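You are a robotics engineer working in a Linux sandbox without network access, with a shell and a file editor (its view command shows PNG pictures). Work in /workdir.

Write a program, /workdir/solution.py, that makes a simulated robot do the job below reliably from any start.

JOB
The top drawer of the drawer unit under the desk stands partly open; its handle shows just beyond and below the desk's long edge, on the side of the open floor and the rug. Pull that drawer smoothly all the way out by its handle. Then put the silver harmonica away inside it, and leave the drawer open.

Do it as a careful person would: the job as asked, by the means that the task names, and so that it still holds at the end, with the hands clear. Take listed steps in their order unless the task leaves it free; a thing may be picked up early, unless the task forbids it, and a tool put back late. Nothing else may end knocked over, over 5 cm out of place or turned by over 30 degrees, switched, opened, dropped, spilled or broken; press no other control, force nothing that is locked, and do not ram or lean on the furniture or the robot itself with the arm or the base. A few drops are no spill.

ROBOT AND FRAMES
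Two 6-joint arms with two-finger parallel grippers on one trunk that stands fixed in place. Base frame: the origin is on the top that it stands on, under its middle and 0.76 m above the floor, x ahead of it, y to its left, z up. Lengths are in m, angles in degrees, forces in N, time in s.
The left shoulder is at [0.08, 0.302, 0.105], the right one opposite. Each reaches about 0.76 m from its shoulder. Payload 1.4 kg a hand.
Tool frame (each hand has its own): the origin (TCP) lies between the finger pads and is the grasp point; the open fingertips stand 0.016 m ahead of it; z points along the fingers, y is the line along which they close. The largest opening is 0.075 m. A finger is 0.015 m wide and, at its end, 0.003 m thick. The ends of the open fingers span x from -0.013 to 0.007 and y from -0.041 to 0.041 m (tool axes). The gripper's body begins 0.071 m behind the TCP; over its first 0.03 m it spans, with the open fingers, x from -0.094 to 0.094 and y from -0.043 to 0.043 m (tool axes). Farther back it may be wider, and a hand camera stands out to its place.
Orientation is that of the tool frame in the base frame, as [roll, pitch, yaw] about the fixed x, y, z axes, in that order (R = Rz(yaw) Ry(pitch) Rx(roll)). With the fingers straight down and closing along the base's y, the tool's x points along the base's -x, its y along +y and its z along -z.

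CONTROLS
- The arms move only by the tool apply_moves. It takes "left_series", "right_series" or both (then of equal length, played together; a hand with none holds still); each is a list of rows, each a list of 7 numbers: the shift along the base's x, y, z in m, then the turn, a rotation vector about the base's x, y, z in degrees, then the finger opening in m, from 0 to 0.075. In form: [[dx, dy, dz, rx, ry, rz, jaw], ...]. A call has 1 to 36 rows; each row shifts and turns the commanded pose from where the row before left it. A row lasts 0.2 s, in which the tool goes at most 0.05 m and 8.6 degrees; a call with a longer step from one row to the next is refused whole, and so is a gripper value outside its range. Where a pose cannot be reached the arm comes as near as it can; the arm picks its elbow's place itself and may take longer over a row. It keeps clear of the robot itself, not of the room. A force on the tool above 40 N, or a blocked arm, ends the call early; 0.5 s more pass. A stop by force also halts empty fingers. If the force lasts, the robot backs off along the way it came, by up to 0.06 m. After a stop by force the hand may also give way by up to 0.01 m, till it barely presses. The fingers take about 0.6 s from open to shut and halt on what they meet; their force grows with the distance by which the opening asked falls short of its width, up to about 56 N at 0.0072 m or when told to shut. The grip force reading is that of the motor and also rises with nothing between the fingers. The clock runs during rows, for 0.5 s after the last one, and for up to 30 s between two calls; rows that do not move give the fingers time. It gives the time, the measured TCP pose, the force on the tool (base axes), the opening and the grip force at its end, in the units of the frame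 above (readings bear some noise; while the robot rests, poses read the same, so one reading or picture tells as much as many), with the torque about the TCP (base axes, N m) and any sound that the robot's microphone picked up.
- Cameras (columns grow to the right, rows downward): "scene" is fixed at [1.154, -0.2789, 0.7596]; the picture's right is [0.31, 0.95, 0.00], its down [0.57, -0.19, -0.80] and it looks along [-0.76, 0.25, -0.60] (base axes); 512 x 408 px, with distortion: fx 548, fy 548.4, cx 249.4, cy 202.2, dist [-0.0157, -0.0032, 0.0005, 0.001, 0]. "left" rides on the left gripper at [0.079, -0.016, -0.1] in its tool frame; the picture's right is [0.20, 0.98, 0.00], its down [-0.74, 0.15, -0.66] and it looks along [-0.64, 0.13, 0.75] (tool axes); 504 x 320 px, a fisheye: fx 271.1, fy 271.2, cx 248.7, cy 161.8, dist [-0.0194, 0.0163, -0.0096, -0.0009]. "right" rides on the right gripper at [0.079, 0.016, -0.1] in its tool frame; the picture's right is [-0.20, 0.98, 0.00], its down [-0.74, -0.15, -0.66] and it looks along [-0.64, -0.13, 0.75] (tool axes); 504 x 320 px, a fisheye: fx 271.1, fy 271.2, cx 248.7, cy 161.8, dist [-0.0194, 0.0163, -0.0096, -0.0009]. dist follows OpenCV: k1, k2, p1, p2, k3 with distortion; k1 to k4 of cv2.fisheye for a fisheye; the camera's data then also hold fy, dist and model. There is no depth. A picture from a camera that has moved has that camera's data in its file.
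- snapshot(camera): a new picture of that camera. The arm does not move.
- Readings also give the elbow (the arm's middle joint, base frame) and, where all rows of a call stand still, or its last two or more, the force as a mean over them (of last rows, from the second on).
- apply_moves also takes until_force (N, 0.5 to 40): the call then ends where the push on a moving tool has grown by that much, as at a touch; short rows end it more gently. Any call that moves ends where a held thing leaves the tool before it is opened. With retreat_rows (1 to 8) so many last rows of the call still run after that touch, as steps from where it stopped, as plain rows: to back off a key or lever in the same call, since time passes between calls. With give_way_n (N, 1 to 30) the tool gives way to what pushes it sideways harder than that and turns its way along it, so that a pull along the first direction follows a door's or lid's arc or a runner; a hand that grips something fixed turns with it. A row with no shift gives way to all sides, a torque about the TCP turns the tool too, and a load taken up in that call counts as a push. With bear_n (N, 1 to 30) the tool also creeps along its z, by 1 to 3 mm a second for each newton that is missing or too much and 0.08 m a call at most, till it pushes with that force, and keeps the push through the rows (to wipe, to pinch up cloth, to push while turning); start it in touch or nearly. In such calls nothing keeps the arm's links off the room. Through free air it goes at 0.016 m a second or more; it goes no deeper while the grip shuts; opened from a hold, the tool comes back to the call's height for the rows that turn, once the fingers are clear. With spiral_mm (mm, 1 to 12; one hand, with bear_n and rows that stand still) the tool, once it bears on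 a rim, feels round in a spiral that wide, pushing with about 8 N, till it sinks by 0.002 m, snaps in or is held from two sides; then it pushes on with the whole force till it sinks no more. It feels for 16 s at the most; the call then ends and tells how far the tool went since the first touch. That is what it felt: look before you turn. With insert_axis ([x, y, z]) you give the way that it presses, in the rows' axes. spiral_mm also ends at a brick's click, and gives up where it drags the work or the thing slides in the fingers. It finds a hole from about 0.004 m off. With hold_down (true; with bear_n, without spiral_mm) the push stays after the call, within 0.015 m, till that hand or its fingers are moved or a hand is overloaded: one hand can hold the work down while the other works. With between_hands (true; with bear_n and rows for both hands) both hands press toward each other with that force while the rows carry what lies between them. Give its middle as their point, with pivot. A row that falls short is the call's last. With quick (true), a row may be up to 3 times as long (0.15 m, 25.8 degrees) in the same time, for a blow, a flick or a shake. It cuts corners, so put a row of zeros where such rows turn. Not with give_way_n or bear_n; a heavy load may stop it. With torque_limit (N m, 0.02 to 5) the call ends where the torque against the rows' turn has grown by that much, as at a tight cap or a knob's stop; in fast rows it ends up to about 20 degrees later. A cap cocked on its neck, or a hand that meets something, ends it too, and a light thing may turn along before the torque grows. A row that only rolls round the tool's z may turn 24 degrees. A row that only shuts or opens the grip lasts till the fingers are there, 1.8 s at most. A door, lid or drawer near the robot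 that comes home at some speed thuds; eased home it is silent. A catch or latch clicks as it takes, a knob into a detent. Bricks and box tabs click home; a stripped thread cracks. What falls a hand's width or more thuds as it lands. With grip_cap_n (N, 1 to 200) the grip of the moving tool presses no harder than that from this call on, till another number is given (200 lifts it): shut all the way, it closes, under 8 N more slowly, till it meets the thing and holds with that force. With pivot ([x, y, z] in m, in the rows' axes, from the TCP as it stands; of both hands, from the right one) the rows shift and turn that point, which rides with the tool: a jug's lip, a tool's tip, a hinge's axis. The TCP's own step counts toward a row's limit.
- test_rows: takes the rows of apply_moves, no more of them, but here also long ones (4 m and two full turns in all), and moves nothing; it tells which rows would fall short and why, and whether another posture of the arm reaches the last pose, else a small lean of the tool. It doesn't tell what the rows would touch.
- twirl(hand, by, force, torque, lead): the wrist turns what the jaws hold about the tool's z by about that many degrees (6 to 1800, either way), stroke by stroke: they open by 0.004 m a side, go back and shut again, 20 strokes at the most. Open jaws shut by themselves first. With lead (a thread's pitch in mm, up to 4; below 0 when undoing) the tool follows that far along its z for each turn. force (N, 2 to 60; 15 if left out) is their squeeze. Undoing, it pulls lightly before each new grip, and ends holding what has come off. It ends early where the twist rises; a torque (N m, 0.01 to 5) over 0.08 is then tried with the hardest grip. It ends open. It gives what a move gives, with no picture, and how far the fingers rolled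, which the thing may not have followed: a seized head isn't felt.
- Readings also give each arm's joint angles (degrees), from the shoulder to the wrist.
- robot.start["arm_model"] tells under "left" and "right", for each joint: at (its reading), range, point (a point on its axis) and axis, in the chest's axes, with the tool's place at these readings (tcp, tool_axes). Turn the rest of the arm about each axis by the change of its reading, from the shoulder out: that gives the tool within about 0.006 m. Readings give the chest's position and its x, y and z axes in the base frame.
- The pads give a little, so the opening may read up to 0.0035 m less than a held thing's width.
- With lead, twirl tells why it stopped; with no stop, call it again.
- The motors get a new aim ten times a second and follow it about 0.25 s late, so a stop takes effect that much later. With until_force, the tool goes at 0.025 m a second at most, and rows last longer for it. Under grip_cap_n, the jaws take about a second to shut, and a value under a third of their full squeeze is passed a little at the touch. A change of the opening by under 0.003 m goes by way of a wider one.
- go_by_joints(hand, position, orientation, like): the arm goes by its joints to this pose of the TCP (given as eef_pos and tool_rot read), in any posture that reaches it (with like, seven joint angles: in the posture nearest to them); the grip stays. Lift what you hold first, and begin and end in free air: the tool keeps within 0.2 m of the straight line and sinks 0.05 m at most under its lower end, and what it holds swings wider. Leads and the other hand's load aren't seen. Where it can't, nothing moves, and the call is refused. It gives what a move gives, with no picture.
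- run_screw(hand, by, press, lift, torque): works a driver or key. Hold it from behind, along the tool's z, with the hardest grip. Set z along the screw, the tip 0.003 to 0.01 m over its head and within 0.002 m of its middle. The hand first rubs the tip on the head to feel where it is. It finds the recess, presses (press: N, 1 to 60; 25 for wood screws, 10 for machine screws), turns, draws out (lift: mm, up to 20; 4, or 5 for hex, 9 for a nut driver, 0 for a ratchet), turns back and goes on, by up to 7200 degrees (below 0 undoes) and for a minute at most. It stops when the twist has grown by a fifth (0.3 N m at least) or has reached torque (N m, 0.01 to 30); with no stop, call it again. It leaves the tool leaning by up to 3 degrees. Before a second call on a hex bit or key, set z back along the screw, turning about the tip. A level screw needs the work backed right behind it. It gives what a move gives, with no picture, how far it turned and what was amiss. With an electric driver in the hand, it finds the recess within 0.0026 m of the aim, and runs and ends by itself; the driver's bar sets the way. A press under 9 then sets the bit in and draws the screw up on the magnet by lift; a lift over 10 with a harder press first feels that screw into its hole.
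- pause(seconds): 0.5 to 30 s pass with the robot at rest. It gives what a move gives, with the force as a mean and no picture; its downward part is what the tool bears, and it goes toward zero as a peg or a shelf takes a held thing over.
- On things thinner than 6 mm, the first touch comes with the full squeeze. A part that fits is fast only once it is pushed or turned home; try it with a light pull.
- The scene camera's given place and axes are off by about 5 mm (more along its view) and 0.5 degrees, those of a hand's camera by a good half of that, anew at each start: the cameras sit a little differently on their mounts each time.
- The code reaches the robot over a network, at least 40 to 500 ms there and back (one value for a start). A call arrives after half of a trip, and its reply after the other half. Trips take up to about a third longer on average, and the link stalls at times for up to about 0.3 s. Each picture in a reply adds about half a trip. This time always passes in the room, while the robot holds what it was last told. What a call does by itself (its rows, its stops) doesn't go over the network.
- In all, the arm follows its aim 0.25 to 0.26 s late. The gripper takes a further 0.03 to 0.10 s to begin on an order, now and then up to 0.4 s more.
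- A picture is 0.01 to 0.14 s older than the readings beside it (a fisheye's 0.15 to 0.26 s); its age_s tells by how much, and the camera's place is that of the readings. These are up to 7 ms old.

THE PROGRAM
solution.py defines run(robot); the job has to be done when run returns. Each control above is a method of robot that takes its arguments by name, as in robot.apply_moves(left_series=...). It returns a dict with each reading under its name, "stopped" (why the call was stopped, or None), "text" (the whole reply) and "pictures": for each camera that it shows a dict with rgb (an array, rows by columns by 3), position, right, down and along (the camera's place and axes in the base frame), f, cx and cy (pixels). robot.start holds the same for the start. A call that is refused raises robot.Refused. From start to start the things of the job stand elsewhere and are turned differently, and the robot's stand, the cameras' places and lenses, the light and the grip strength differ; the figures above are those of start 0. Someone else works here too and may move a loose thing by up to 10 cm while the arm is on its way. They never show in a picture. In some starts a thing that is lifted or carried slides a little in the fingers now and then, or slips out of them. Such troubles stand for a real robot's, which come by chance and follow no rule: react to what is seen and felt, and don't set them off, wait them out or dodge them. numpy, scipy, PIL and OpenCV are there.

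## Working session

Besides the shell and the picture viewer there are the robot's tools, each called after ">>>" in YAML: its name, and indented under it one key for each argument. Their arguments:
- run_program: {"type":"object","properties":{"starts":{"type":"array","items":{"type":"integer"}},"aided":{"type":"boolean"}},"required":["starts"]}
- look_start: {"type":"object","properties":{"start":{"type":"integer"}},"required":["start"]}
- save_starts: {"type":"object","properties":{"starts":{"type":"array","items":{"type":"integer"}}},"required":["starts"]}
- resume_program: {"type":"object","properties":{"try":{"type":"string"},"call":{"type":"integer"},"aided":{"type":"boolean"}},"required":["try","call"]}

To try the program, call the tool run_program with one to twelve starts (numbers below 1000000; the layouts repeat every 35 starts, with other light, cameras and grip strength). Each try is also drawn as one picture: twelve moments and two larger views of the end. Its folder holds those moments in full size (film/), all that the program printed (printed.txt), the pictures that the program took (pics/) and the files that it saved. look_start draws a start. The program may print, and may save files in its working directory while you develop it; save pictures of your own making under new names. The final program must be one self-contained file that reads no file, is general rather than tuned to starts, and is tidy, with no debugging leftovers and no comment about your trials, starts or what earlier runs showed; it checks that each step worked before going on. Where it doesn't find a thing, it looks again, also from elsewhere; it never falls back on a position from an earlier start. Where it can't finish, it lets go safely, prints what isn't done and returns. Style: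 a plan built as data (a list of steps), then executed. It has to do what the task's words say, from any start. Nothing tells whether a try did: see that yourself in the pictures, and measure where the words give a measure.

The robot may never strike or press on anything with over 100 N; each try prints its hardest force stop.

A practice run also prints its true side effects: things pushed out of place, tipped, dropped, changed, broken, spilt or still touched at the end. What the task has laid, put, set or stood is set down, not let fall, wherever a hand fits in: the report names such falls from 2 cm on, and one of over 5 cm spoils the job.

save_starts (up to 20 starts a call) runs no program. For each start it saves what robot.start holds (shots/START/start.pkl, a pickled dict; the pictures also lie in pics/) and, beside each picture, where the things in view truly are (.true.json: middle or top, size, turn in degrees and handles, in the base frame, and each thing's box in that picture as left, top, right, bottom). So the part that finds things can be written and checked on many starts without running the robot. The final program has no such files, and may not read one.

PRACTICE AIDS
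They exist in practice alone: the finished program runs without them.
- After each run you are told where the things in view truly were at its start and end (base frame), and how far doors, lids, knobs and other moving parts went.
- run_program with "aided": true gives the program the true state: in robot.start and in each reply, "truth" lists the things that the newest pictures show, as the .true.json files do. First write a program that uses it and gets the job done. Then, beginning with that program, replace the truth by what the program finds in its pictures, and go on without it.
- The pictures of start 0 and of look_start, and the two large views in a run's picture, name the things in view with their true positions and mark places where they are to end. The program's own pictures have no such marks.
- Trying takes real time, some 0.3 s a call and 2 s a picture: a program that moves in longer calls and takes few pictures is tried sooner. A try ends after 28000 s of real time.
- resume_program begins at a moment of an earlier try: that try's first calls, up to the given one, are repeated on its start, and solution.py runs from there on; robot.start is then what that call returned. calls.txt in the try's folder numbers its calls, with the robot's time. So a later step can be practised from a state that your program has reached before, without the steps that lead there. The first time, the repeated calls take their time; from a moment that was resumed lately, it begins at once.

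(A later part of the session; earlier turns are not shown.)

```bash
cd /workdir; cat dev/src/00_head.py dev/src/10_geom.py dev/src/20_arm.py
```

```text
"""Pull the top drawer all the way out by its handle, then put the harmonica away in it.

The scene camera gives rough places and the left hand's camera exact ones. The left arm does the
work; the right one only makes room. Lengths are in m, angles in degrees, forces in N.
"""
import copy
from collections import namedtuple

import cv2
import numpy as np
from scipy import ndimage
from scipy.sparse import coo_matrix
from scipy.sparse.csgraph import dijkstra
from scipy.spatial.transform import Rotation as Rot

# The harmonica: length, width, height.
HARMONICA = np.array([0.102, 0.028, 0.021])
RIM = 0.0073                            # from its comb's middle to the rim of either cover

# The drawer, measured from the middle of its handle's bar. It slides along the base's x.
BAR_RADIUS, BAR_HALF, POST_Y = 0.006, 0.083, 0.064
FRONT_X, FRONT_THICK, FRONT_HALF, FRONT_TOP, FRONT_BOTTOM = -0.037, 0.016, 0.205, 0.055, -0.040
INSIDE_X, INSIDE_HALF, FLOOR_Z = -0.068, 0.165, -0.026
HANDLE_Z = -0.244                       # in the base frame
DESK_EDGE_X = -0.15                     # the desk's edge is no nearer to the handle before the pull
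DESK_CLUTTER, DRAWER_CLUTTER = 0.065, 0.025     # heights allowed for whatever else lies there


class Trouble(Exception):
    """A step did not work."""


# ---------------------------------------------------------------- geometry

X, Y, Z = np.eye(3)
DOWN = np.diag([-1.0, 1.0, -1.0])       # fingers straight down, closing along the base's y


def turn(axis, degrees):
    """Rotation matrices about a unit axis; the angle may be an array."""
    angle, cross = np.radians(degrees)[..., None, None], np.cross(np.eye(3), axis)
    return np.eye(3) + np.sin(angle) * cross + (1 - np.cos(angle)) * (cross @ cross)


def tool_axes(yaw, lean=0.0, side=0.0):
    """Fingers down, turned by yaw, leaning about the closing line and then sideways."""
    return turn(Z, yaw) @ turn(Y, lean) @ turn(X, side) @ DOWN


def rotation_between(a, b):
    """Rotation vector in degrees (base axes) that takes orientation a to b."""
    return Rot.from_matrix(b @ np.swapaxes(a, -1, -2)).as_rotvec(degrees=True)


def direction(yaw):
    return turn(Z, yaw)[..., 0]


def span(middle, half, step):
    return middle + step * np.arange(-round(half / step), round(half / step) + 1)


def lattice(*axes):
    """All combinations of the values given for each coordinate."""
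    return np.stack(np.meshgrid(*axes, indexing='ij'), -1).reshape(-1, len(axes)).astype(float)


def to_segment(points, a, b):
    d = b - a
    t = np.clip(((points - a) * d).sum(-1) / (d * d).sum(-1), 0, 1)
    return np.linalg.norm(points - a - t[..., None] * d, axis=-1)


def to_column(points, radius, top):
    """Distance to an upright cylinder that stands on the base's origin."""
    out = np.hypot(points[..., 0], points[..., 1]) - radius
    up = points[..., 2] - top
    return np.hypot(np.maximum(out, 0), np.maximum(up, 0)) + np.minimum(np.maximum(out, up), 0)


def to_box(points, low, high):
    d = np.maximum(np.asarray(low) - points, points - np.asarray(high))
    return np.linalg.norm(np.maximum(d, 0), axis=-1) + np.minimum(d.max(-1), 0)


# ---------------------------------------------------------------- the arm's model

TRUNK_FOOT = [(0.053, 0.052), (0.040, 0.095), (0.026, 0.125)]       # columns: radius, top
MAST = (np.array([0.008, 0.0, 0.1]), np.array([-0.23, 0.0, 0.7]), 0.018)      # ends and radius
ARM_FOOT = np.array([0.037, 0.107, 0.06])       # half sizes of the box that the arm keeps out of, round its foot
ARM_FOOT_SLACK = 0.004                          # that box is mostly air
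FINGER_BALL = 0.0125                            # balls up to this size belong to the fingers


def to_trunk(points):
    foot = [to_column(points, radius, top) for radius, top in TRUNK_FOOT]
    return np.min(foot + [to_segment(points, *MAST[:2]) - MAST[2]], 0)


def hand_balls(jaw):
    """Balls (x, y, z, radius in the tool frame) that cover the fingers, the gripper and its camera."""
    finger = [(0.002, 0.002, 0.012, 0.004), (-0.008, 0.002, 0.012, 0.004), (0.001, 0.003, 0.0, 0.006),
              (-0.016, 0.003, 0.0, 0.006), (0.0, 0.005, -0.018, 0.009), (-0.027, 0.005, -0.018, 0.009)]
    finger += [(x, 0.009, -0.038, 0.012) for x in (0.0, -0.022, -0.043)]
    finger += [(x, 0.012, -0.062, 0.015) for x in (0.0, -0.027, -0.054, -0.081)]
    balls = [(x, side * (y + jaw / 2), z, r) for x, y, z, r in finger for side in (-1, 1)]
    balls += [(x, y, -0.083, 0.018) for x in (-0.014, -0.046, -0.078) for y in (-0.04, 0.0, 0.04)]
    balls += [(-0.044, 0.0, z, 0.031) for z in (-0.11, -0.14, -0.17)] + [(-0.08, 0.0, -0.11, 0.02)]
    balls += [(0.0, -0.005, -0.122, 0.013), (0.03, -0.009, -0.118, 0.013), (0.06, -0.013, -0.114, 0.013),
              (0.088, -0.018, -0.111, 0.021)]
    return np.array(balls)


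class Arm:
    """Kinematics of one arm for whole arrays of postures."""
    JOINTS = [0, 1, 3, 4, 5, 6]

    def __init__(self, start, hand):
        model, chest = start['arm_model'][hand], np.array(start['chest position'])
        self.at = np.array(model['at'])[self.JOINTS]
        self.low, self.high = np.array(model['range'])[self.JOINTS].T
        self.points = np.array(model['point'])[self.JOINTS] + chest
        axes = np.array(model['axis'])[self.JOINTS]
        self.axes = axes / np.linalg.norm(axes, axis=1, keepdims=True)
        self.tcp = np.array(model['tcp']) + chest
        self.tool = Rot.from_matrix(np.array(model['tool_axes']).T).as_matrix()

    def forward(self, q):
        """TCP, tool axes, joint points and joint axes."""
        q = np.asarray(q, float)
        R, t = np.broadcast_to(np.eye(3), q.shape[:-1] + (3, 3)), np.zeros(q.shape[:-1] + (3,))
        points, axes = [], []
        for i, (point, axis) in enumerate(zip(self.points, self.axes)):
            points.append(R @ point + t)
            axes.append(R @ axis)
            R = R @ turn(axis, q[..., i] - self.at[i])
            t = points[-1] - R @ point
        return R @ self.tcp + t, R @ self.tool, np.stack(points, -2), np.stack(axes, -2)

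    def seed(self, p, R):
        """A posture with the arm turned towards the wrist and the hand rolled about right."""
        def heading(v):
            return np.degrees(np.arctan2(v[..., 1], v[..., 0]))
        wrist = p + R @ (self.tool.T @ (self.points[5] - self.tcp))
        towards = heading(wrist - self.points[0])
        q = np.tile([0.0, 30.0, 110.0, 40.0, 90.0, 0.0], p.shape[:-1] + (1,))
        q[..., 0] = towards * self.axes[0, 2]
        q[..., 5] = ((heading(R[..., 1]) - 90 - towards + 180) % 360 - 180) * np.sign(self.axes[5, 2])
        return np.clip(q, self.low, self.high)

    def inverse(self, p, R, near=None):
        """Postures for tool poses, and which of them are reached."""
        p = np.asarray(p, float)
        q = self.seed(p, R) if near is None else np.broadcast_to(near, p.shape[:-1] + (6,)).astype(float)
        for _ in range(25):
            tcp, tool, points, axes = self.forward(q)
            miss = np.concatenate([p - tcp, 0.2 * np.radians(rotation_between(tool, R))], -1)
            J = np.concatenate([np.cross(axes, tcp[..., None, :] - points), 0.2 * axes], -1)
            step = np.degrees(np.linalg.solve(J @ np.swapaxes(J, -1, -2) + 2e-5 * np.eye(6), J @ miss[..., None])[..., 0])
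            if np.abs(step).max() < 0.01:
                break
            q = q + step * np.minimum(1, 25 / (np.abs(step).max(-1, keepdims=True) + 1e-9))
        reached = (np.linalg.norm(miss, axis=-1) < 5e-4) & (self.margin(q) > 0)
        return q, reached

    def margin(self, q):
        """Degrees to the nearest joint limit."""
        return np.minimum(q - self.low, self.high - q).min(-1)

    def balls(self, q, local):
        """Centres and radii of the hand's balls and the wrist's, with the joint points and axes."""
        tcp, tool, points, axes = self.forward(q)
        hand = tcp[..., None, :] + local[:, :3] @ np.swapaxes(tool, -1, -2)
        pitch, motor, across = points[..., 3, :], points[..., 4, :], axes[..., 3, :]
        out = axes[..., 4, :] * np.sign(self.axes[4] @ (self.points[4] - self.points[3]))
        wrist = np.stack([motor + 0.008 * out, motor + 0.034 * out, (motor + pitch) / 2 + 0.02 * out,
                          pitch + 0.014 * across, pitch - 0.014 * across], -2)
        radii = np.r_[local[:, 3], 0.035, 0.036, 0.03, 0.037, 0.037]
        return np.concatenate([hand, wrist], -2), radii, points, axes

    def gaps(self, q, local, room, at_work=False):
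        """Each ball's gap to the robot's own body and to the room. At work the fingers may reach the surface.

        Gaps that are only roughly known, as those of the hand where it truly is, count less sharply."""
        centres, radii, points, axes = self.balls(q, local)
        shoulder, elbow, across = points[..., 1:2, :], points[..., 2:3, :], axes[..., 1:2, :]
        foot = self.points[0] * [1, 1, 0]
        known = [to_trunk(centres), to_segment(centres, shoulder, elbow) - 0.03,
                 to_segment(centres, shoulder - 0.014 * across, shoulder + 0.014 * across) - 0.043,
                 to_box(centres, foot - ARM_FOOT, foot + ARM_FOOT) + ARM_FOOT_SLACK,
                 room.to_furniture(centres + 0.045 * at_work * (radii <= FINGER_BALL)[:, None] * Z)]
        share = np.r_[np.minimum(1 + local[:, 2] / 0.3, 1), np.full(len(radii) - len(local), 0.3)]
        truly = centres + share[:, None] * room.misreading
        rough = [to_trunk(truly)] + [clutter.distance(truly) for clutter in room.clutter.values()]
        return np.minimum(np.min(known, 0) - radii, 0.012 + (np.min(rough, 0) - radii) / 2)

    def clearance(self, q, local, room, at_work=False):
        return self.gaps(q, local, room, at_work).min(-1)
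```

```bash
cd /workdir; cat dev/src/30_motion.py dev/src/40_camera.py
```

```text
# ---------------------------------------------------------------- moving a hand

class Hand:
    """One arm of the robot. Free moves start from the measured pose, so errors do not add up."""

    def __init__(self, robot, side):
        self.robot, self.side, self.reading = robot, side, robot.start
        self.arm = Arm(robot.start, side)
        self.jaw = min(self.width, 0.075)

    @property
    def position(self):
        return np.array(self.reading[self.side + '_eef_pos'])

    @property
    def axes(self):
        return Rot.from_euler('xyz', self.reading[self.side + '_tool_rot'], degrees=True).as_matrix()

    @property
    def posture(self):
        return np.array(self.reading[self.side + '_joint angles'])[Arm.JOINTS]

    @property
    def width(self):
        return self.reading[self.side + '_grip_width']

    def rows(self, positions, axes):
        """Rows that lead through a list of poses."""
        steps = np.c_[np.diff(positions, axis=0), rotation_between(axes[:-1], axes[1:])]
        return np.c_[steps, np.full(len(steps), self.jaw)]

    def batches(self, rows):
        return [{self.side + '_series': part.tolist()} for part in np.array_split(rows, -(-len(rows) // 36))]

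    def play(self, rows, **options):
        """Runs rows; tells why they were stopped, or None."""
        for batch in self.batches(rows):
            self.reading = self.robot.apply_moves(**batch, **options)
            if self.reading['stopped']:
                return self.reading['stopped']
        return None

    def line(self, shift, spin, step):
        """Rows for a straight move that starts and ends gently."""
        shift, spin = np.asarray(shift, float), np.asarray(spin, float)
        share = eased(max(np.linalg.norm(shift) / step, np.linalg.norm(spin) / min(7.0, 300 * step)))
        return np.c_[np.diff(share)[:, None] * np.r_[shift, spin], np.full(len(share) - 1, self.jaw)]

    def shift(self, shift, spin=(0, 0, 0), step=0.015, **options):
        """Moves the commanded pose by this much, whatever the hand bears against."""
        return self.play(self.line(shift, spin, step), **options)

    def move(self, position, axes=None, step=0.015):
        """Goes straight to a pose through free air."""
        axes = self.axes if axes is None else axes
        for _ in range(3):
            stopped = self.shift(position - self.position, rotation_between(self.axes, axes), step)
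            if stopped:
                raise Trouble(f'the {self.side} arm was stopped ({stopped})')
            if np.linalg.norm(position - self.position) < 0.005:
                return
        if np.linalg.norm(position - self.position) > 0.012:
            raise Trouble(f'the {self.side} arm did not get to where it should')

    def set_jaw(self, width, force=None):
        self.jaw = width
        self.play(np.array([[0, 0, 0, 0, 0, 0, width]] * 3), **({'grip_cap_n': force} if force else {}))

    def look(self):
        return Camera(self.robot.snapshot(camera=self.side)['pictures'][self.side]).without(finger_bodies(self), 3)

    def route_rows(self, route, step):
        """Rows along a chain of postures."""
        fine = np.vstack([np.linspace(a, b, 40, endpoint=False) for a, b in zip(route, route[1:])] + [route[-1]])
        tcp, tool, _, _ = self.arm.forward(fine)
        effort = np.maximum(np.linalg.norm(np.diff(tcp, axis=0), axis=1) / step,
                            np.linalg.norm(rotation_between(tool[:-1], tool[1:]), axis=1) / min(7.0, 300 * step))
        done = np.r_[0, np.cumsum(effort + 1e-9)]
        at = eased(done[-1]) * done[-1]
        tcp, tool, _, _ = self.arm.forward(np.stack([np.interp(at, done, joint) for joint in fine.T], -1))
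        return self.rows(tcp, tool)

    def allows(self, rows):
        """Whether the robot's own check lets the arm follow these rows."""
        if len(rows) > 36:
            groups = np.array_split(rows, 36)
            spins = [Rot.from_rotvec(group[:, 3:6], degrees=True) for group in groups]
            rows = np.array([[*group[:, :3].sum(0), *chained(spin).as_rotvec(degrees=True), group[-1, 6]]
                             for group, spin in zip(groups, spins)])
        return 'fall short' not in self.robot.test_rows(**self.batches(rows)[0])['text']

    def travel(self, position, axes, room, balls=None, posture=None, step=0.02):
        """Goes to a pose round the robot's body and what is known of the room."""
        if posture is None:
            posture, reached = self.arm.inverse(position, axes)
            if not reached:
                raise Trouble('a pose is out of reach')
        balls = hand_balls(self.jaw) if balls is None else balls
        for route in routes(self.arm, self.posture, posture, balls, room):
            rows = self.route_rows(route, step)
            if self.allows(rows):
                stopped = self.play(rows)
                if stopped:
                    raise Trouble(f'the {self.side} arm was stopped ({stopped})')
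                if np.linalg.norm(position - self.position) > 0.005:
                    self.move(position, axes)
                return
        raise Trouble('there is no clear way for the arm')


def eased(rows):
    """Shares of a move after each row: soft start, the full rate in the middle, soft end."""
    count = int(np.ceil(rows)) + 2
    rate = np.minimum(1, np.minimum(np.arange(count) + 1, count - np.arange(count)) / 3)
    return np.r_[0, np.cumsum(rate)] / rate.sum() if count > 4 else np.linspace(0, 1, count + 1)


def chained(turns):
    total = Rot.identity()
    for one in turns:
        total = one * total
    return total


# ---------------------------------------------------------------- planning

class Clutter:
    """Things of no known shape that lie in a level rectangle, from a mask over a camera's picture."""
    CELL = 0.004

    def __init__(self, camera, mask, low, high, height):
        self.corner, self.top = np.array(low[:2]), low[2] + height
        xs, ys = np.arange(low[0], high[0], self.CELL), np.arange(low[1], high[1], self.CELL)
        taken = camera.sample(mask.astype(float), lattice(xs, ys, low[2])).reshape(len(xs), -1) > 0.5
        patches = ndimage.label(ndimage.binary_opening(taken, np.ones((2, 2))))[0]
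        taken = (patches > 0) & (np.bincount(patches.ravel())[patches] >= 25)
        self.free = ndimage.distance_transform_edt(~taken) if taken.any() else np.full(taken.shape, np.inf)

    def distance(self, points):
        at = (points[..., :2] - self.corner) / self.CELL
        cell = np.clip(np.rint(at).astype(int), 0, np.array(self.free.shape) - 1)
        across = np.hypot(self.free[cell[..., 0], cell[..., 1]], np.linalg.norm(at - cell, axis=-1))
        return np.hypot(across * self.CELL, np.maximum(points[..., 2] - self.top, 0))


class Room:
    """What the left arm has to keep clear of."""

    def __init__(self):
        self.desk_edge, self.handle, self.clutter = np.inf, None, {}
        self.misreading = np.zeros(3)       # from where the fingertips are read to where they are

    def put_drawer(self, handle):
        self.desk_edge, self.handle = min(self.desk_edge, handle[0] + DESK_EDGE_X), np.array(handle)

    def to_furniture(self, points):
        desk = to_box(points, (-2, -2, -0.05), (self.desk_edge, 2, 0.0))
        if self.handle is None:
            return desk
        outside = to_box(points - self.handle, (-1, -FRONT_HALF, -1), (0, FRONT_HALF, FRONT_TOP))
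        inside = to_box(points - self.handle, (-2, -INSIDE_HALF, FLOOR_Z), (INSIDE_X, INSIDE_HALF, 1))
        return np.minimum(desk, np.maximum(outside, -inside))


FOLDED = np.array([-20.0, 130.0, 68.0, 90.0])      # the middle joints with which the hand passes by the trunk
RANDOM = np.random.default_rng(0)


def routes(arm, start, goal, balls, room):
    """Chains of postures from start to goal: the direct one if it is roomy, then those of random road maps."""
    wanted = 0.024
    least = np.minimum(0.008, arm.gaps(np.array([start, goal]), balls, room).min(0) - 0.003)
    scale = np.array([1, 1, 1, 0.8, 0.7, 0.45])

    def cost(a, b, checks):
        q = a[:, None] + np.linspace(0, 1, checks)[:, None] * (b - a)[:, None]
        gaps = arm.gaps(q, balls, room)
        tcp, tool, _, _ = arm.forward(q)
        burden = (np.maximum(wanted - gaps.min(2), 0) / 0.0028) ** 2 + 3 * (1 + tool[..., 2, 2]) + 5 * np.maximum(tcp[..., 2], 0)
        length = np.linalg.norm((b - a) * scale, axis=1) + 1e-3
        return np.where((gaps > least).all((1, 2)), length * (1 + burden.mean(1)), np.inf), gaps.min((1, 2))

    def cheapest(nodes, i, j, checks):
        """Cheapest chain from the first node to the last over the edges i-j."""
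        parts = np.array_split(np.arange(len(i)), 1 + len(i) * checks // 8000)
        weights = np.concatenate([cost(nodes[i[part]], nodes[j[part]], checks)[0] for part in parts])
        free = np.isfinite(weights)
        graph = coo_matrix((weights[free] + 1, (i[free], j[free])), (len(nodes),) * 2)
        before = dijkstra(graph, False, len(nodes) - 1, return_predecessors=True)[1]
        chain = [0]
        while before[chain[-1]] >= 0:
            chain.append(before[chain[-1]])
        return nodes[chain] if len(chain) > 1 else None

    if cost(start[None], goal[None], 60)[1][0] > wanted:
        yield [start, goal]
    for _ in range(5):
        nodes = start + np.clip(RANDOM.uniform(-0.2, 1.2, (2500, 1)), 0, 1) * (goal - start)
        nodes[:, 1:5] += np.clip(RANDOM.uniform(-0.5, 1.5, (2500, 1)), 0, 1) * (FOLDED - nodes[:, 1:5])
        nodes += RANDOM.normal(0, (10, 6, 6, 8, 8, 25), (2500, 6)) * RANDOM.uniform(0.4, 2, (2500, 1))
        nodes = nodes[arm.margin(nodes) > 3]
        nodes = np.vstack([start, nodes[(arm.gaps(nodes, balls, room) > least + 0.005).all(1)][:600], goal])
        near = np.argsort(np.linalg.norm((nodes[:, None] - nodes) * scale, axis=-1), axis=1)[:, 1:11]
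        pairs = np.unique(np.sort(np.c_[np.repeat(np.arange(len(nodes)), near.shape[1]), near.ravel()], axis=1), axis=0)
        chain = cheapest(nodes, *pairs.T, 8)
        if chain is not None:
            chain = np.vstack([np.linspace(a, b, 2, endpoint=False) for a, b in zip(chain, chain[1:])] + [goal])
            chain = cheapest(chain, *np.triu_indices(len(chain), 1), 40)
        if chain is not None:
            yield list(chain)


# A way to take the harmonica: turned half round or not, askew, leaning, tipped sideways, off its
# middle; and the way back from it, as a lean from straight up.
Grasp = namedtuple('Grasp', 'flip skew lean side offset back')
Lie = namedtuple('Lie', 'place yaw')        # the middle of the harmonica's underside, and the heading of its length
HOVER = 0.06
TIP_HEIGHT = 0.003
RELEASE_JAW = 0.048


def grasp_pose(grasp, lie):
    """TCP and tool axes for a grasp; the fields of either argument may be arrays."""
    axes = tool_axes(lie.yaw + grasp.flip + grasp.skew, grasp.lean, grasp.side)
    between_tips = lie.place + np.expand_dims(grasp.offset, -1) * direction(lie.yaw)
    tcp = between_tips - axes @ np.array([-0.003, 0, 0.012])
    lowest = (axes[..., 2, :] @ np.array([[0.007, 0, 0.016], [-0.013, 0, 0.016]]).T).min(-1)
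    tcp[..., 2] = lie.place[..., 2] + TIP_HEIGHT - lowest
    return tcp, axes


def way_back(grasp, lie):
    return -tool_axes(lie.yaw + grasp.flip + grasp.skew, grasp.back)[..., 2]


def opening(grasp):
    return 0.058 + 0.0005 * np.abs(grasp.skew)


def awkwardness(grasp):
    return (grasp.skew / 9) ** 2 + (grasp.side / 7) ** 2 + (grasp.lean / 28) ** 2 + (grasp.offset / 0.016) ** 2


def grasp_gaps(arm, grasp, lie, room, balls):
    """Least clearance on the way down for each grasp (negative where it is out of reach), and the upper postures."""
    tcp, axes = grasp_pose(grasp, lie)
    gap, q = np.full(len(tcp), np.inf), None
    for height in (0, HOVER / 2, HOVER):
        q, reached = arm.inverse(tcp + height * way_back(grasp, lie), axes, q)
        usable = reached & (arm.margin(q) > 3) & (q[:, 2] > 25)
        gap = np.minimum(gap, np.where(usable, arm.clearance(q, balls, room, at_work=True), -1))
    return gap, q


def grasp_cost(grasp, gap):
    return awkwardness(grasp) + np.where(gap > 0.004, (np.maximum(0.026 - gap, 0) / 0.0045) ** 2, np.inf)


def ranked_grasps(arm, lie, room, present=None, bonus=0.0):
    """The best grasps; the present one is kept unless another is better by more than its bonus."""
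    table = np.reshape(np.meshgrid((0, 180), (-32, -24, -16, -8, 0, 8, 16, 24, 32), (-35, -24, -12, 0, 12, 22, 32),
                                   (-7, 0, 7), (-0.03, -0.02, -0.01, 0, 0.01, 0.02, 0.03), 0), (6, -1))
    q, reached = arm.inverse(*grasp_pose(Grasp(*table), lie))
    table, q = table[:, reached], q[reached]
    rough = grasp_cost(Grasp(*table), arm.clearance(q, hand_balls(0.06), room, at_work=True))
    table = np.repeat(table[:, np.argsort(rough)[:120]], 3, axis=1)
    table[5] = table[2] / 2 + np.tile((0, -20, 20), table.shape[1] // 3)
    if present is not None:
        table = np.c_[table, present]
    costs = np.full(table.shape[1], np.inf)
    for skew in np.unique(np.abs(table[1])):
        some = np.abs(table[1]) == skew
        grasps = Grasp(*table[:, some])
        gap, _ = grasp_gaps(arm, grasps, lie, room, hand_balls(opening(grasps)[0]))
        costs[some] = grasp_cost(grasps, gap) + (grasps.back / 40) ** 2
    if present is not None:
        costs[-1] -= bonus
    return [Grasp(*table[:, i]) for i in np.argsort(costs)[:8] if np.isfinite(costs[i])]



def loaded_balls(grasp, jaw):
    """The hand's balls and those of the harmonica in it."""
    tcp, axes = grasp_pose(grasp, Lie(np.zeros(3), 0.0))
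    along = lattice(span(0, 0.044, 0.022), 0, HARMONICA[2] / 2)
    return np.vstack([hand_balls(jaw), np.c_[(along - tcp) @ axes, np.full(len(along), 0.012)]])


def best_spot(arm, grasp, room, posture, level):
    """The roomiest lie in the drawer that the hand reaches straight down from a level."""
    table = lattice(span(-0.24, 0.105, 0.015), span(0, 0.12, 0.015), FLOOR_Z, np.arange(0, 360, 15))
    table[:, :3] += room.handle
    balls, q = loaded_balls(grasp, RELEASE_JAW), None
    cost = 30 * np.linalg.norm(table[:, :2] - room.handle[:2] - (-0.24, 0), axis=1) ** 2
    for share in (0, 0.15, 0.3, 0.5, 0.75, 1):
        tcp, axes = grasp_pose(grasp, Lie(table[:, :3], table[:, 3]))
        q, reached = arm.inverse(tcp + share * (level - tcp[:, 2:]) * Z, axes, q)
        crowding = (np.maximum(0.04 - arm.gaps(q, balls, room, at_work=True), 0) / 0.015) ** 2
        cost += np.where(reached & (q[:, 2] > 30), crowding.sum(1) + (np.maximum(20 - arm.margin(q), 0) / 8) ** 2, np.inf)
        best = np.argsort(cost + np.abs(q[:, 5] - posture[5]) / 45)[:500]
        table, q, cost = table[best], q[best], cost[best]
    if not np.isfinite(cost[0]):
        raise Trouble('no place in the drawer is in reach')
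    return Lie(table[0, :3], table[0, 3])

# ---------------------------------------------------------------- cameras

class Camera:
    """A picture with the place and lens that took it."""

    def __init__(self, picture):
        self.rgb = picture['rgb']
        self.position = np.array(picture['position'], float)
        self.axes = Rot.from_matrix(np.array([picture[k] for k in ('right', 'down', 'along')], float).T).as_matrix()
        self.focal = np.array([picture['f'], picture.get('fy', picture['f'])])
        self.centre = np.array([picture['cx'], picture['cy']])
        self.dist = np.array(picture['dist'], float)
        self.fisheye = picture['model'] == 'fisheye'
        self.hidden = np.zeros(self.rgb.shape[:2], bool)

    def project(self, points):
        x, y, z = np.moveaxis((np.asarray(points, float) - self.position) @ self.axes, -1, 0)
        k = self.dist
        if self.fisheye:
            r = np.hypot(x, y) + 1e-12
            angle = np.minimum(np.arctan2(r, z), 1.3)
            gain = angle * np.polyval([*k[::-1], 1], angle ** 2) / r
            u, v = x * gain, y * gain
        else:
            x, y = np.clip(np.array([x, y]) / np.maximum(z, 1e-3), -1.2, 1.2)
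            rr = x * x + y * y
            gain = 1 + rr * (k[0] + rr * (k[1] + rr * k[4]))
            u = x * gain + 2 * k[2] * x * y + k[3] * (rr + 2 * x * x)
            v = y * gain + k[2] * (rr + 2 * y * y) + 2 * k[3] * x * y
        return np.stack([u, v], -1) * self.focal + self.centre

    def sample(self, image, points):
        """The image's values at these places, NaN outside the picture."""
        uv = self.project(points)
        return ndimage.map_coordinates(image, [uv[..., 1], uv[..., 0]], order=1, cval=np.nan)

    def cover(self, bodies, margin=0):
        """The pixels that convex bodies, each given by its corners, take up."""
        mask = np.zeros(self.rgb.shape[:2], np.uint8)
        for corners in bodies:
            hull = cv2.convexHull(np.rint(self.project(corners)).astype(np.int32))
            cv2.fillConvexPoly(mask, hull, 1)
        return ndimage.distance_transform_edt(mask == 0) <= margin if mask.any() else mask > 0

    def without(self, bodies, margin=0):
        """The same picture with what these bodies hide left out of account."""
        camera = copy.copy(self)
        camera.hidden = self.hidden | self.cover(bodies, margin)
        return camera

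    def visible(self, image):
        return np.where(self.hidden, np.nan, image)

    def colours(self):
        return np.moveaxis(cv2.GaussianBlur(self.rgb.astype(np.float32), (0, 0), 0.8) + 6, -1, 0)


def rod(a, b, radius):
    """Corners round a cylinder."""
    u, v = np.linalg.svd([np.subtract(b, a)])[2][1:]
    angles = np.linspace(0, 2 * np.pi, 16, endpoint=False)[:, None]
    rim = radius * (np.cos(angles) * u + np.sin(angles) * v)
    return np.vstack([a + rim, b + rim])


def fixed_bodies(arm):
    """The trunk and what holds an arm to the desk."""
    foot = arm.points[0] * [1, 1, 0]
    bodies = [rod(0 * Z, top * Z, radius) for radius, top in TRUNK_FOOT] + [rod(*MAST)]
    return bodies + [foot + lattice((-0.036, 0.036), (-0.1, 0.1), 0), rod(foot, foot + 0.07 * Z, 0.034)]


def finger_bodies(hand):
    """The fingers and the gripper's front."""
    bodies = [lattice((-0.094, 0.012), (-0.06, 0, 0.06), (-0.1, -0.071))]
    for side in (-1, 1):
        tip = lattice((-0.013, 0.007), (0, 0.003), 0.016)
        root = lattice((-0.094, -0.04, 0.012), (0, 0.028), -0.071)
        bodies.append((np.vstack([tip, root]) + hand.width / 2 * Y) * [1, side, 1])
    return [hand.position + body @ hand.axes.T for body in bodies]


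def arm_bodies(hand):
    """The links and the gripper, seen from afar."""
    joints = hand.arm.forward(hand.posture)[2]
    ends = [joints[0] * [1, 1, 0.8], *joints[1:5], hand.position - hand.axes @ (0.044, 0, 0.09)]
    return [rod(a - 0.1 * (b - a), b + 0.1 * (b - a), 0.046) for a, b in zip(ends, ends[1:])] + finger_bodies(hand)
```

```bash
cd /workdir; cat dev/src/50_see.py
```

```text
# ---------------------------------------------------------------- finding things

# Evidence for a thing: a feature image is read at groups of points that ride with the thing, and
# each group's mean counts with a weight. A point may have twins, whose readings `join` makes one.
Cue = namedtuple('Cue', 'feature points weight join', defaults=[None])
Fit = namedtuple('Fit', 'lie score')


def evidence(camera, cues, poses, least_seen):
    """The weighted evidence for poses (x, y, z, yaw). A group counts in full once that share of it is in view."""
    turned = np.swapaxes(turn(Z, poses[:, 3]), 1, 2)
    total = np.zeros(len(poses))
    for cue in cues:
        values = camera.sample(cue.feature, poses[:, None, :3] + cue.points.reshape(-1, 3) @ turned)
        if cue.join:
            values = cue.join(*np.split(values, 2, axis=1))
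        seen = np.maximum(np.isfinite(values).sum(1), least_seen * values.shape[1])
        total += cue.weight * np.nansum(values, 1) / seen
    return total


def best_pose(score, poses, steps):
    """The best of a coarse set of poses, refined in x, y and yaw, and its score."""
    values = np.concatenate([score(part) for part in np.array_split(poses, 1 + len(poses) // 2000)])
    poses = poses[np.argsort(-values)[:10]]
    around = lattice((-1, 0, 1), (-1, 0, 1), 0, (-1, 0, 1)) * (steps[0], steps[1], 0, steps[2])
    for scale in (0.6, 0.6, 0.3, 0.3, 0.15, 0.15):
        trials = poses[:, None] + scale * around
        values = score(trials.reshape(-1, 4)).reshape(len(poses), -1)
        poses = trials[np.arange(len(poses)), values.argmax(1)]
    return poses[values.max(1).argmax()], values.max()


def mirrored(points):
    return np.vstack([points, points * [1, -1, 1]])


def silvery(camera):
    """1 for bare metal and the drawer's pale inside, 0 for the wooden floor and dark things."""
    red, _, blue = camera.colours()
    floor = np.percentile((blue / red)[red > np.median(red)], 12)
    return np.clip((blue - 1.12 * floor * red) / (1 - floor) / np.percentile(red, 75) / 0.6, 0, 1)


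def locate_handle(camera, near=None):
    """The middle of the top drawer's bar, anywhere in front of the desk or near a place; None if it is not seen."""
    silver = camera.visible(silvery(camera))
    along, ends, post = span(0, 0.075, 0.006), (0.072, 0.076, 0.08), (-0.022, -0.018, -0.014)
    cues = [Cue(silver, lattice((-0.003, 0, 0.003), along, 0), 1.0),
            Cue(silver, lattice((0.012, 0.018), along, 0), -0.5),
            Cue(silver, lattice((-0.019, -0.013), span(0, 0.048, 0.006), 0), -0.7),
            Cue(silver, mirrored(lattice(0, ends, 0)), 0.2),
            Cue(silver, mirrored(lattice((-0.002, 0.002), (0.087, 0.092, 0.1), 0)), -0.3),
            Cue(silver, mirrored(lattice(post, span(POST_Y, 0.002, 0.002), 0)), 0.2),
            Cue(silver, mirrored(lattice(post, (POST_Y - 0.01, POST_Y + 0.01), 0)), -0.2),
            Cue(silver, lattice((-0.13, -0.1, -0.075), span(0, 0.14, 0.035), 0.04), 0.6),
            Cue(silver, lattice(FRONT_X, span(0, 0.18, 0.03), (0.025, 0.04)), -0.6)]
    if near is None:
        poses = lattice(span(0.45, 0.25, 0.006), span(0.17, 0.3, 0.015), HANDLE_Z, 0)
    else:
        poses = lattice(span(near[0], 0.036, 0.003), span(near[1], 0.036, 0.006), HANDLE_Z, (-5, 0, 5))
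    pose, score = best_pose(lambda trials: evidence(camera, cues, trials, 0.3), poses, (0.004, 0.008, 3))
    return pose[:3] if score > 0.9 else None


def tints(camera, surface):
    """How much redder and how much yellower each pixel is than a surface, given by points on it."""
    red, green, blue = np.log(camera.colours())
    on_surface = [camera.sample(camera.visible(tint), surface) for tint in (red - green, green - blue)]
    usual = [np.nanmedian(values) if np.isfinite(values).any() else 0.0 for values in on_surface]
    return red - green - usual[0], green - blue - usual[1]


def greyish(camera, desk):
    """1 for what is grey or olive on the reddish wood of the desk."""
    redder, yellower = tints(camera, desk)
    grey = np.clip((0.7 * np.minimum(yellower, 0.02) - redder - 0.03) / 0.07, 0, 1)
    return grey * ~ndimage.binary_dilation(0.7 * yellower - redder > 0.42, iterations=3)


def sharp(camera, floor):
    """1 for what lies on the drawer's even floor: things have sharp edges, shadows have soft ones."""
    pixel = np.linalg.norm(floor.mean(0) - camera.position) / camera.focal[0]
    fine = max(0.001 / pixel, 0.6)
    colours = np.log(camera.rgb.astype(np.float32) + 12)
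    detail = np.abs(cv2.GaussianBlur(colours, (0, 0), fine) - cv2.GaussianBlur(colours, (0, 0), 2 * fine)).max(-1)
    detail = np.clip((detail - 0.015) / 0.025, 0, 1) * ~camera.hidden
    disc = cv2.getStructuringElement(cv2.MORPH_ELLIPSE, (int(0.012 / pixel) * 2 + 1,) * 2)
    return ndimage.minimum_filter(cv2.morphologyEx(detail, cv2.MORPH_CLOSE, disc), int(2 * fine) * 2 + 1)


def changed(camera, earlier):
    """1 for what differs from an earlier picture of the same fixed camera."""
    ratio = np.log(camera.colours() / earlier.colours())
    ratio -= np.median(ratio, axis=(1, 2), keepdims=True)
    return ndimage.grey_closing(np.clip((np.abs(ratio).max(0) - 0.08) / 0.15, 0, 1), 3) * ~earlier.hidden


def outline(beyond, z):
    """Points round the harmonica, so far outside its long sides and its ends."""
    length, width = HARMONICA[:2] / 2
    return np.vstack([mirrored(lattice(span(0, 0.044, 0.008), width + beyond, z)),
                      lattice((-length - beyond, length + beyond), span(0, 0.008, 0.004), z)])


def contrast(a, b):
    return np.tanh(np.abs(a - b) / 0.5)


def locate_harmonica(camera, unlike, places):
    """The harmonica's best fit near the given places, and its score. `unlike` marks what is not the bare surface.

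    Lying flat it is a solid bar. On edge its covers mirror the desk, and only their rims show, as two stripes."""
    top, rim = HARMONICA[2] - 0.003, HARMONICA[1] - 0.003
    along = span(0, 0.04, 0.008)
    light = camera.visible(np.log(camera.colours().mean(0)))
    unlike, soft = camera.visible(unlike), camera.visible(ndimage.gaussian_filter(unlike, 1.2))
    flat = [Cue(unlike, lattice(span(0, 0.045, 0.009), (-0.009, 0, 0.009), top), 1.0),
            Cue(unlike, lattice(span(0, 0.045, 0.015), (-0.009, 0.009), 0.003), 0.3),
            Cue(unlike, np.stack([outline(0.006, top), outline(0.006, 0)]), -0.8, np.fmin),
            Cue(unlike, np.stack([outline(0.015, top), outline(0.015, 0)]), -0.5, np.fmin),
            Cue(light, np.stack([outline(-0.003, top), outline(0.003, top)]), 1.0, contrast),
            Cue(light, np.stack([outline(0.011, 0), outline(0.017, 0)]), -0.5, contrast)]
    on_edge = [Cue(soft, np.stack([lattice(along, -RIM, rim), lattice(along, RIM, rim)]), 2.2, np.minimum),
               Cue(soft, lattice(along, 0, rim), -1.4),
               Cue(soft, mirrored(lattice(along, (0.014, 0.02), rim)), -1.0),
               Cue(soft, mirrored(lattice((-0.046, 0.046), RIM, rim)), 0.3),
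               Cue(soft, mirrored(lattice((-0.062, -0.055, 0.055, 0.062), RIM, rim)), -0.6)]
    yaws = np.arange(0, 180, 9)
    poses = np.c_[np.repeat(places, len(yaws), 0), np.tile(yaws, len(places))]
    fits = [best_pose(lambda trials: evidence(camera, cues, trials, 0.8), poses, (0.005, 0.005, 8))
            for cues in (flat, on_edge)]
    pose, score = max(fits, key=lambda fit: fit[1])
    return Fit(Lie(pose[:3], pose[3]), score)


def best_of(*fits):
    return max(fits, key=lambda fit: fit.score)


def harmonica_body(lie):
    return lie.place + (lattice((-0.5, 0.5), (-0.5, 0.5), (0, 1)) * HARMONICA) @ turn(Z, lie.yaw).T


def aligned(camera, grey, arm):
    """The scene camera with its pointing error taken out at the robot's own fixed parts."""
    parts = camera.cover(fixed_bodies(arm))
    near = camera.cover([lattice((-0.06, 0.13), (-0.08, 0.28), (0, 0.05))])
    pattern = np.where(parts, 1.0, -1.0 * ndimage.binary_dilation(parts, iterations=4)) * near
    fit = cv2.matchTemplate(np.pad(grey - 0.5, 14).astype(np.float32), pattern.astype(np.float32), cv2.TM_CCORR)
    camera = copy.copy(camera)
    camera.centre = camera.centre + cv2.minMaxLoc(fit)[3] - 14
    return camera
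```

```bash
cd /workdir; cat dev/src/70_job.py
```

```text
# ---------------------------------------------------------------- the job

# Poses of the left hand, as position and the angles of tool_axes: one that hides nothing from the
# scene camera, and those from which its own camera looks round.
ASIDE = ((0.25, 0.5, 0.13), (50, -15))
OVER_DRAWER = [((0.42, 0.17, 0.03), (90,)), ((0.45, 0.09, 0.03), (90,))]
OVER_DESK = [((0.16, 0.14, 0.11), (-150, -8)), ((0.02, 0.16, 0.11), (165, -8)), ((-0.08, 0.22, 0.12), (120, -8)),
             ((0.14, 0.15, 0.11), (-62, -8))]

BAR_DEPTH = 0.005                       # the bar is gripped this far ahead of the TCP
GRIP_TILTS, HOOK_TILT, HOOK_JAW = (-8.0, 5.0), 10.0, 0.07
FIRM_LAG = 0.024                        # with its command this far ahead, the hand pulls harder than the runners hold
SURE_FIT, GOOD_FIT, FAIR_FIT = 1.5, 1.25, 1.0       # scores of locate_harmonica


def pulling_axes(tilt):
    """Fingers down and closing along x, their tips tilted away from the robot."""
    return turn(Y, -tilt) @ tool_axes(90.0)


def twist(a, b):
    """The least turn that brings one lie's length in line with another's."""
    return (b.yaw - a.yaw + 90) % 180 - 90


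class Job:
    def __init__(self, robot):
        self.robot = robot
        self.left, self.right = Hand(robot, 'left'), Hand(robot, 'right')
        self.room = Room()
        self.drawer_out = self.carrying = self.stowed = False
        self.stop = None                            # where the scene camera saw the handle at its stop
        self.before = None                          # its picture from before the harmonica was touched
        self.sighting = self.harmonica = self.grasp = self.spot = None
        self.false_sightings = []
        self.way_out = Z, -np.inf                   # the direction and the level that lead into free air

    # ------------------------------------------------------------ moving and looking

    def go_to(self, pose):
        self.left.travel(np.array(pose[0]), tool_axes(*pose[1]), self.room, step=0.03)

    def withdraw(self):
        (way, level), hand = self.way_out, self.left
        self.way_out = Z, -np.inf
        if hand.position[2] < level:
            hand.shift(way / way[2] * (level - hand.position[2]), step=0.01)

    def touch_down(self, target, beyond):
        """Lowers the hand to a target and up to so much beyond, until it touches; then takes the push away."""
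        hand, goal = self.left, target - beyond * Z
        for _ in range(2):
            if not hand.shift(goal - hand.position, step=0.004, until_force=8):
                hand.shift(max(hand.position[2] - goal[2], 0) * Z, step=0.004)
            if hand.position[2] < target[2] + 0.012:
                break

    def scene(self):
        camera = Camera(self.robot.snapshot(camera='scene')['pictures']['scene'])
        return camera.without(arm_bodies(self.left) + arm_bodies(self.right), 1)

    def make_room(self):
        """Swings the right arm round to its own side."""
        hand = self.right
        if hand.position[1] > hand.arm.points[0, 1] + 0.1:
            hand.play(hand.route_rows([hand.posture, np.r_[0, hand.posture[1:]]], 0.03))
            if hand.position[1] > hand.arm.points[0, 1] + 0.1:
                raise Trouble('it did not get there')

    # ------------------------------------------------------------ the drawer

    def find_handle(self):
        for pose in (None, ASIDE, *OVER_DRAWER):
            if pose:
                self.go_to(pose)
            handle = locate_handle(self.left.look() if pose in OVER_DRAWER else self.scene())
            if handle is not None:
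                self.room.put_drawer(handle)
                return
        raise Trouble('no camera shows it')

    def aim_at_handle(self, from_afar=False):
        """Updates the handle's place from the hand's camera. From close by, the fingers hide the bar's end."""
        handle = locate_handle(self.left.look(), self.room.handle)
        if handle is None:
            raise Trouble('the handle is not where it was expected')
        self.room.handle = np.where((True, from_afar, False), handle, self.room.handle)

    def hold_on_bar(self):
        """The place on the bar, well between the posts, that lets the arm reach farthest."""
        return self.room.handle + Y * np.clip(self.left.arm.points[0, 1] - 0.044 - self.room.handle[1], -0.028, 0.028)

    def reach(self, start, tilt):
        """How far along x the hand can go from start with the elbow still bent."""
        way = np.arange(0.0, 0.45, 0.002)
        q, reached = self.left.arm.inverse(start + way[:, None] * X, pulling_axes(np.full(len(way), tilt)))
        return way[reached & (q[:, 2] > 30)].max(initial=0.0)

    def beyond_grip(self):
        return self.drawer_out or self.reach(self.hold_on_bar(), GRIP_TILTS[1]) < 0.06

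    def grip_handle(self):
        hand, axes = self.left, pulling_axes(GRIP_TILTS[0])
        hand.set_jaw(0.034)
        hand.travel(self.hold_on_bar() - 0.11 * axes[:, 2], axes, self.room, step=0.03)
        self.way_out = -axes[:, 2], HANDLE_Z + 0.1
        self.aim_at_handle(from_afar=True)
        for distance in (0.06, 0.03):
            hand.move(self.hold_on_bar() - distance * axes[:, 2], axes, step=0.012)
            self.aim_at_handle()
        if hand.shift(self.hold_on_bar() - BAR_DEPTH * axes[:, 2] - hand.position, step=0.005, until_force=14):
            raise Trouble('the fingers met something on the way')
        hand.set_jaw(0.0, force=22)
        if not 0.007 < hand.width < 0.02:
            raise Trouble('the fingers did not close on the bar')

    def draw(self, tilt):
        """One slow, even pull as far as the arm reaches or the drawer gives; then the pull is taken away.

        Tells how far the hand got and whether the drawer held it back."""
        hand, start = self.left, self.left.position
        way = self.reach(start, tilt)
        spin = rotation_between(hand.axes, pulling_axes(tilt))[1] * Y
        stopped = hand.shift(way * X, spin, max(0.005, way / 32), until_force=15)
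        got = hand.position[0] - start[0]
        if not stopped:
            hand.shift(-0.8 * max(way - got, 0) * X, step=0.006)
        return got, bool(stopped) or way - got > FIRM_LAG

    def pull_drawer(self):
        hand, before = self.left, self.left.position[0]
        self.way_out = Z, HANDLE_Z + 0.1
        self.draw(GRIP_TILTS[1])
        if hand.width < 0.007:
            raise Trouble('the handle slipped out of the fingers')
        self.room.handle[0] += hand.position[0] - before
        hand.shift((0, 0, 0), rotation_between(hand.axes, pulling_axes(-1.0))[1] * Y)
        hand.set_jaw(0.02)
        self.withdraw()

    def hook_handle(self):
        """The grip may end short of the stop; the outer finger of the open hand, behind the bar, reaches farther."""
        hand, axes = self.left, pulling_axes(HOOK_TILT)
        outer_tip, inner_tip = lattice(-0.003, (-HOOK_JAW / 2, HOOK_JAW / 2), 0.016) @ axes.T

        def hook(height):
            return self.hold_on_bar() + (-0.02 - outer_tip[0], 0, height - inner_tip[2])
        hand.travel(hook(0.085), axes, self.room)
        self.way_out = Z, hand.position[2]
        hand.set_jaw(HOOK_JAW)
        self.aim_at_handle(from_afar=True)
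        for height in (0.06, 0.035):
            hand.move(hook(height), axes, step=0.01)
            self.aim_at_handle()
        self.touch_down(hook(FLOOR_Z), 0.002)
        if hand.position[2] > hook(FLOOR_Z + 0.016)[2]:
            raise Trouble('the finger did not get down behind the bar')
        hand.shift(0.005 * Z)

    def ease_to_stop(self):
        hand = self.left
        for _ in range(4):
            hand.shift((0, 0, 0), rotation_between(hand.axes, pulling_axes(HOOK_TILT))[1] * Y)
            got, held_back = self.draw(HOOK_TILT)
            if got < 0.008:
                break
        self.room.handle[0] = hand.position[0] + HOOK_JAW / 2 + 0.005 + BAR_RADIUS
        self.stop = locate_handle(self.scene(), self.room.handle)
        hand.shift(-0.009 * X, step=0.005)
        self.withdraw()
        if got >= 0.008 or not held_back:
            raise Trouble('the stop was not felt')
        self.aim_at_handle(from_afar=True)
        self.drawer_out = True

    def drawer_floor(self):
        return self.room.handle + lattice(span(-0.29, 0.208, 0.008), span(0, 0.152, 0.008), FLOOR_Z)

    def drawer_in(self, camera):
        """Checks in a scene picture that the drawer is at its stop, and shifts the camera to where the hand finds it."""
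        camera, handle = copy.copy(camera), locate_handle(camera, self.room.handle)
        if self.stop is not None and (handle is None or handle[0] < self.stop[0] - 0.006):
            self.drawer_out = False
            raise Trouble('the drawer is no longer all the way out')
        if handle is not None:
            camera.position = camera.position + self.room.handle - handle
        return camera

    def look_into_drawer(self):
        self.go_to(ASIDE)
        camera, floor = self.drawer_in(self.scene()), self.drawer_floor()
        things = (sharp(camera, floor) > 0.5) | (np.hypot(*tints(camera, floor)) > 0.15)
        self.room.clutter['drawer'] = Clutter(camera, things, floor.min(0), floor.max(0), DRAWER_CLUTTER)
        self.before = camera

    # ------------------------------------------------------------ finding the harmonica

    def desk_top(self):
        return lattice(np.arange(-0.16, self.room.desk_edge - 0.025, 0.008), span(0.14, 0.24, 0.008), 0)

    def greyish(self, camera):
        return greyish(camera.without(fixed_bodies(self.left.arm), 5), self.desk_top())

    def on_desk(self, camera, new=0.0):
        """The harmonica's best fit among what is grey or new on the desk, and was not wrongly taken for it before."""
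        camera = camera.without(fixed_bodies(self.left.arm) + [harmonica_body(lie) for lie in self.false_sightings], 1.5)
        return locate_harmonica(camera, np.maximum(self.greyish(camera), new), self.desk_top())

    def in_drawer(self, camera):
        """The harmonica's best fit among what has come into the drawer."""
        camera = self.drawer_in(camera)
        return locate_harmonica(camera, changed(camera, self.before), self.drawer_floor())

    def map_desk(self, camera, lie):
        """Notes what else lies on the desk."""
        desk = self.desk_top()
        things = (self.greyish(camera) > 0.6) | (np.hypot(*tints(camera, desk)) > 0.35)
        things &= ~camera.without(fixed_bodies(self.left.arm) + [harmonica_body(lie)], 5).hidden
        self.room.clutter['desk'] = Clutter(camera, things, (-0.32, -0.15, 0), (desk[:, 0].max() - 0.02, 0.55), DESK_CLUTTER)

    def find_harmonica(self):
        self.go_to(ASIDE)
        self.room.misreading = np.zeros(3)
        scene = self.scene()
        camera = aligned(scene, self.greyish(scene), self.left.arm)
        fit = self.on_desk(camera)
        if self.sighting is not None:
            fit = best_of(fit, self.on_desk(camera, changed(scene, self.before)), self.in_drawer(scene))
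        self.map_desk(camera, fit.lie)
        if fit.score < FAIR_FIT:
            fit = self.search_desk()
            self.map_desk(camera, fit.lie)
        if self.sighting is None:
            self.before.hidden = self.before.hidden | camera.cover([harmonica_body(fit.lie)], 4)
        self.sighting = self.harmonica = fit.lie

    def search_desk(self):
        """Looks over the desk with the hand's camera."""
        fits = []
        for pose in OVER_DESK:
            self.go_to(pose)
            fits.append(self.on_desk(self.left.look()))
            if fits[-1].score > SURE_FIT:
                break
        if best_of(*fits).score < FAIR_FIT:
            self.false_sightings = []
            raise Trouble('no camera shows it')
        return best_of(*fits)

    def look_again(self):
        """Updates the harmonica's lie from the hand's camera; tells how far its ends are from where they were."""
        old, camera = self.harmonica, self.left.look()
        places = old.place + lattice(span(0, 0.042, 0.006), span(0, 0.042, 0.006), 0)
        if old.place[2] < 0:
            seen, score = locate_harmonica(camera, sharp(camera, places), places)
        else:
            seen, score = locate_harmonica(camera, self.greyish(camera), places)
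        turned = twist(old, seen)
        if score < (FAIR_FIT if abs(turned) < 15 else GOOD_FIT):
            self.false_sightings.append(self.sighting)
            raise Trouble('it is not where it was seen before')
        self.harmonica = Lie(seen.place, old.yaw + turned)
        self.room.misreading = np.clip(self.sighting.place - seen.place, -0.03, 0.03)
        return np.linalg.norm(seen.place - old.place) + abs(np.radians(turned)) * HARMONICA[0] / 2

    # ------------------------------------------------------------ moving the harmonica

    def hover(self):
        """Goes over the harmonica, ready for the best grasp, and follows it until it lies where it is expected."""
        hand, self.grasp = self.left, None
        for looks in range(5):
            for grasp in ranked_grasps(hand.arm, self.harmonica, self.room, self.grasp, 5 * looks ** 2):
                tcp, axes = grasp_pose(grasp, self.harmonica)
                back = HOVER * way_back(grasp, self.harmonica)
                if abs(opening(grasp) - hand.jaw) > 0.002:
                    hand.set_jaw(opening(grasp))
                hand.travel(tcp + back, axes, self.room)
                if hand.allows(hand.line(-back, (0, 0, 0), 0.01)):
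                    break
            else:
                self.false_sightings.append(self.sighting)
                raise Trouble('it cannot be reached where it lies')
            self.grasp = grasp
            if self.look_again() < 0.015:
                return
        raise Trouble('it does not stay in one place')

    def pick(self):
        hand, back = self.left, way_back(self.grasp, self.harmonica)
        tcp, axes = grasp_pose(self.grasp, self.harmonica)
        self.way_out = back, tcp[2] + 0.045 * back[2]
        hand.move(tcp + 0.038 * back, axes, step=0.008)
        if self.look_again() > 0.025:
            raise Trouble('it has moved')
        tcp, axes = grasp_pose(self.grasp, self.harmonica)
        hand.move(tcp + 0.034 * back, axes, step=0.008)
        self.touch_down(tcp, 0.016)
        hand.shift(0.002 * Z)
        hand.set_jaw(0.0, force=35)
        if not 0.017 < hand.width < 0.036:
            raise Trouble('the fingers did not close on it')
        self.carrying = True
        self.grasp = self.grasp._replace(skew=0.0, side=0.0)    # it has lined up with the fingers
        self.withdraw()
        self.check_hold()

    def holding(self):
        return self.carrying and 0.016 < self.left.width < 0.036

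    def check_hold(self):
        if not self.holding():
            raise Trouble('it slipped out of the fingers')

    def carry(self):
        """Keeps over the desk and the drawer, and low."""
        hand = self.left
        level = max(hand.position[2], HANDLE_Z + 0.08)
        self.spot = best_spot(hand.arm, self.grasp, self.room, hand.posture, level)
        tcp, axes = grasp_pose(self.grasp, self.spot)
        hand.travel(np.r_[tcp[:2], level], axes, self.room, loaded_balls(self.grasp, HARMONICA[1]), step=0.015)
        self.way_out = Z, tcp[2] + 0.12
        hand.move(tcp + 0.035 * Z, axes, step=0.018)
        self.check_hold()

    def let_down(self, lie):
        """Lowers the harmonica until the surface bears it, and lets go."""
        hand, tcp = self.left, grasp_pose(self.grasp, lie)[0]
        self.touch_down(tcp, 0.018)
        self.check_hold()
        if hand.position[2] > tcp[2] + 0.025:
            raise Trouble('it met something above the surface')
        hand.set_jaw(RELEASE_JAW)
        self.carrying = False
        self.withdraw()

    def set_down(self):
        self.let_down(self.spot)
        self.stowed = True

    def check(self):
        self.go_to(ASIDE)
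        if self.in_drawer(self.scene()).score < GOOD_FIT:
            self.stowed = False
            raise Trouble('the harmonica is not seen in the drawer')

    # ------------------------------------------------------------ after a trouble

    def get_clear(self):
        """Lets go of anything but the harmonica and rises into free air."""
        hand = self.left
        hand.set_jaw(hand.jaw)
        if not self.holding():
            self.carrying = False
            if hand.jaw == 0:
                hand.set_jaw(min(hand.width + 0.009, 0.075))
        self.withdraw()

    def give_up(self):
        """Puts the harmonica back where it was taken, if it is still in the hand."""
        if self.holding():
            tcp, axes = grasp_pose(self.grasp, self.harmonica)
            self.way_out = Z, tcp[2] + 0.05
            self.left.travel(tcp + 0.04 * Z, axes, self.room, loaded_balls(self.grasp, HARMONICA[1]))
            self.let_down(self.harmonica)
        self.go_to(ASIDE)


# ---------------------------------------------------------------- the plan

Step = namedtuple('Step', 'aim action needless')

PLAN = [
    Step('move the right arm out of the way', Job.make_room, lambda job: False),
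    Step("find the top drawer's handle", Job.find_handle, lambda job: job.drawer_out),
    Step('grip the handle', Job.grip_handle, Job.beyond_grip),
    Step('pull the drawer out', Job.pull_drawer, Job.beyond_grip),
    Step('hook a finger behind the handle', Job.hook_handle, lambda job: job.drawer_out),
    Step('ease the drawer against its stop', Job.ease_to_stop, lambda job: job.drawer_out),
    Step('see what lies in the drawer', Job.look_into_drawer, lambda job: job.before is not None),
    Step('find the harmonica', Job.find_harmonica, lambda job: job.carrying or job.stowed),
    Step('reach over the harmonica', Job.hover, lambda job: job.carrying or job.stowed),
    Step('pick the harmonica up', Job.pick, lambda job: job.carrying or job.stowed),
    Step('carry the harmonica into the drawer', Job.carry, lambda job: job.stowed),
    Step('set the harmonica down', Job.set_down, lambda job: job.stowed),
    Step('take the hand away and check the result', Job.check, lambda job: False),
]
ROUNDS = 12


def run(robot):
    """Works through the plan; after a trouble the hand gets clear and the steps still needed are taken again."""
    job = Job(robot)
    for _ in range(ROUNDS):
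        try:
            for step in PLAN:
                if not step.needless(job):
                    step.action(job)
            print('Done: the drawer is all the way out and the harmonica lies in it.')
            return
        except (Trouble, robot.Refused) as trouble:
            print(f'Could not {step.aim}: {trouble}.')
            job.get_clear()
    try:
        job.give_up()
    except (Trouble, robot.Refused) as trouble:
        print(f'Could not let go and take the hand away: {trouble}.')
    if not job.drawer_out:
        print('Not done: the drawer is not all the way out.')
    if not job.stowed:
        print('Not done: the harmonica is not put away.')
```

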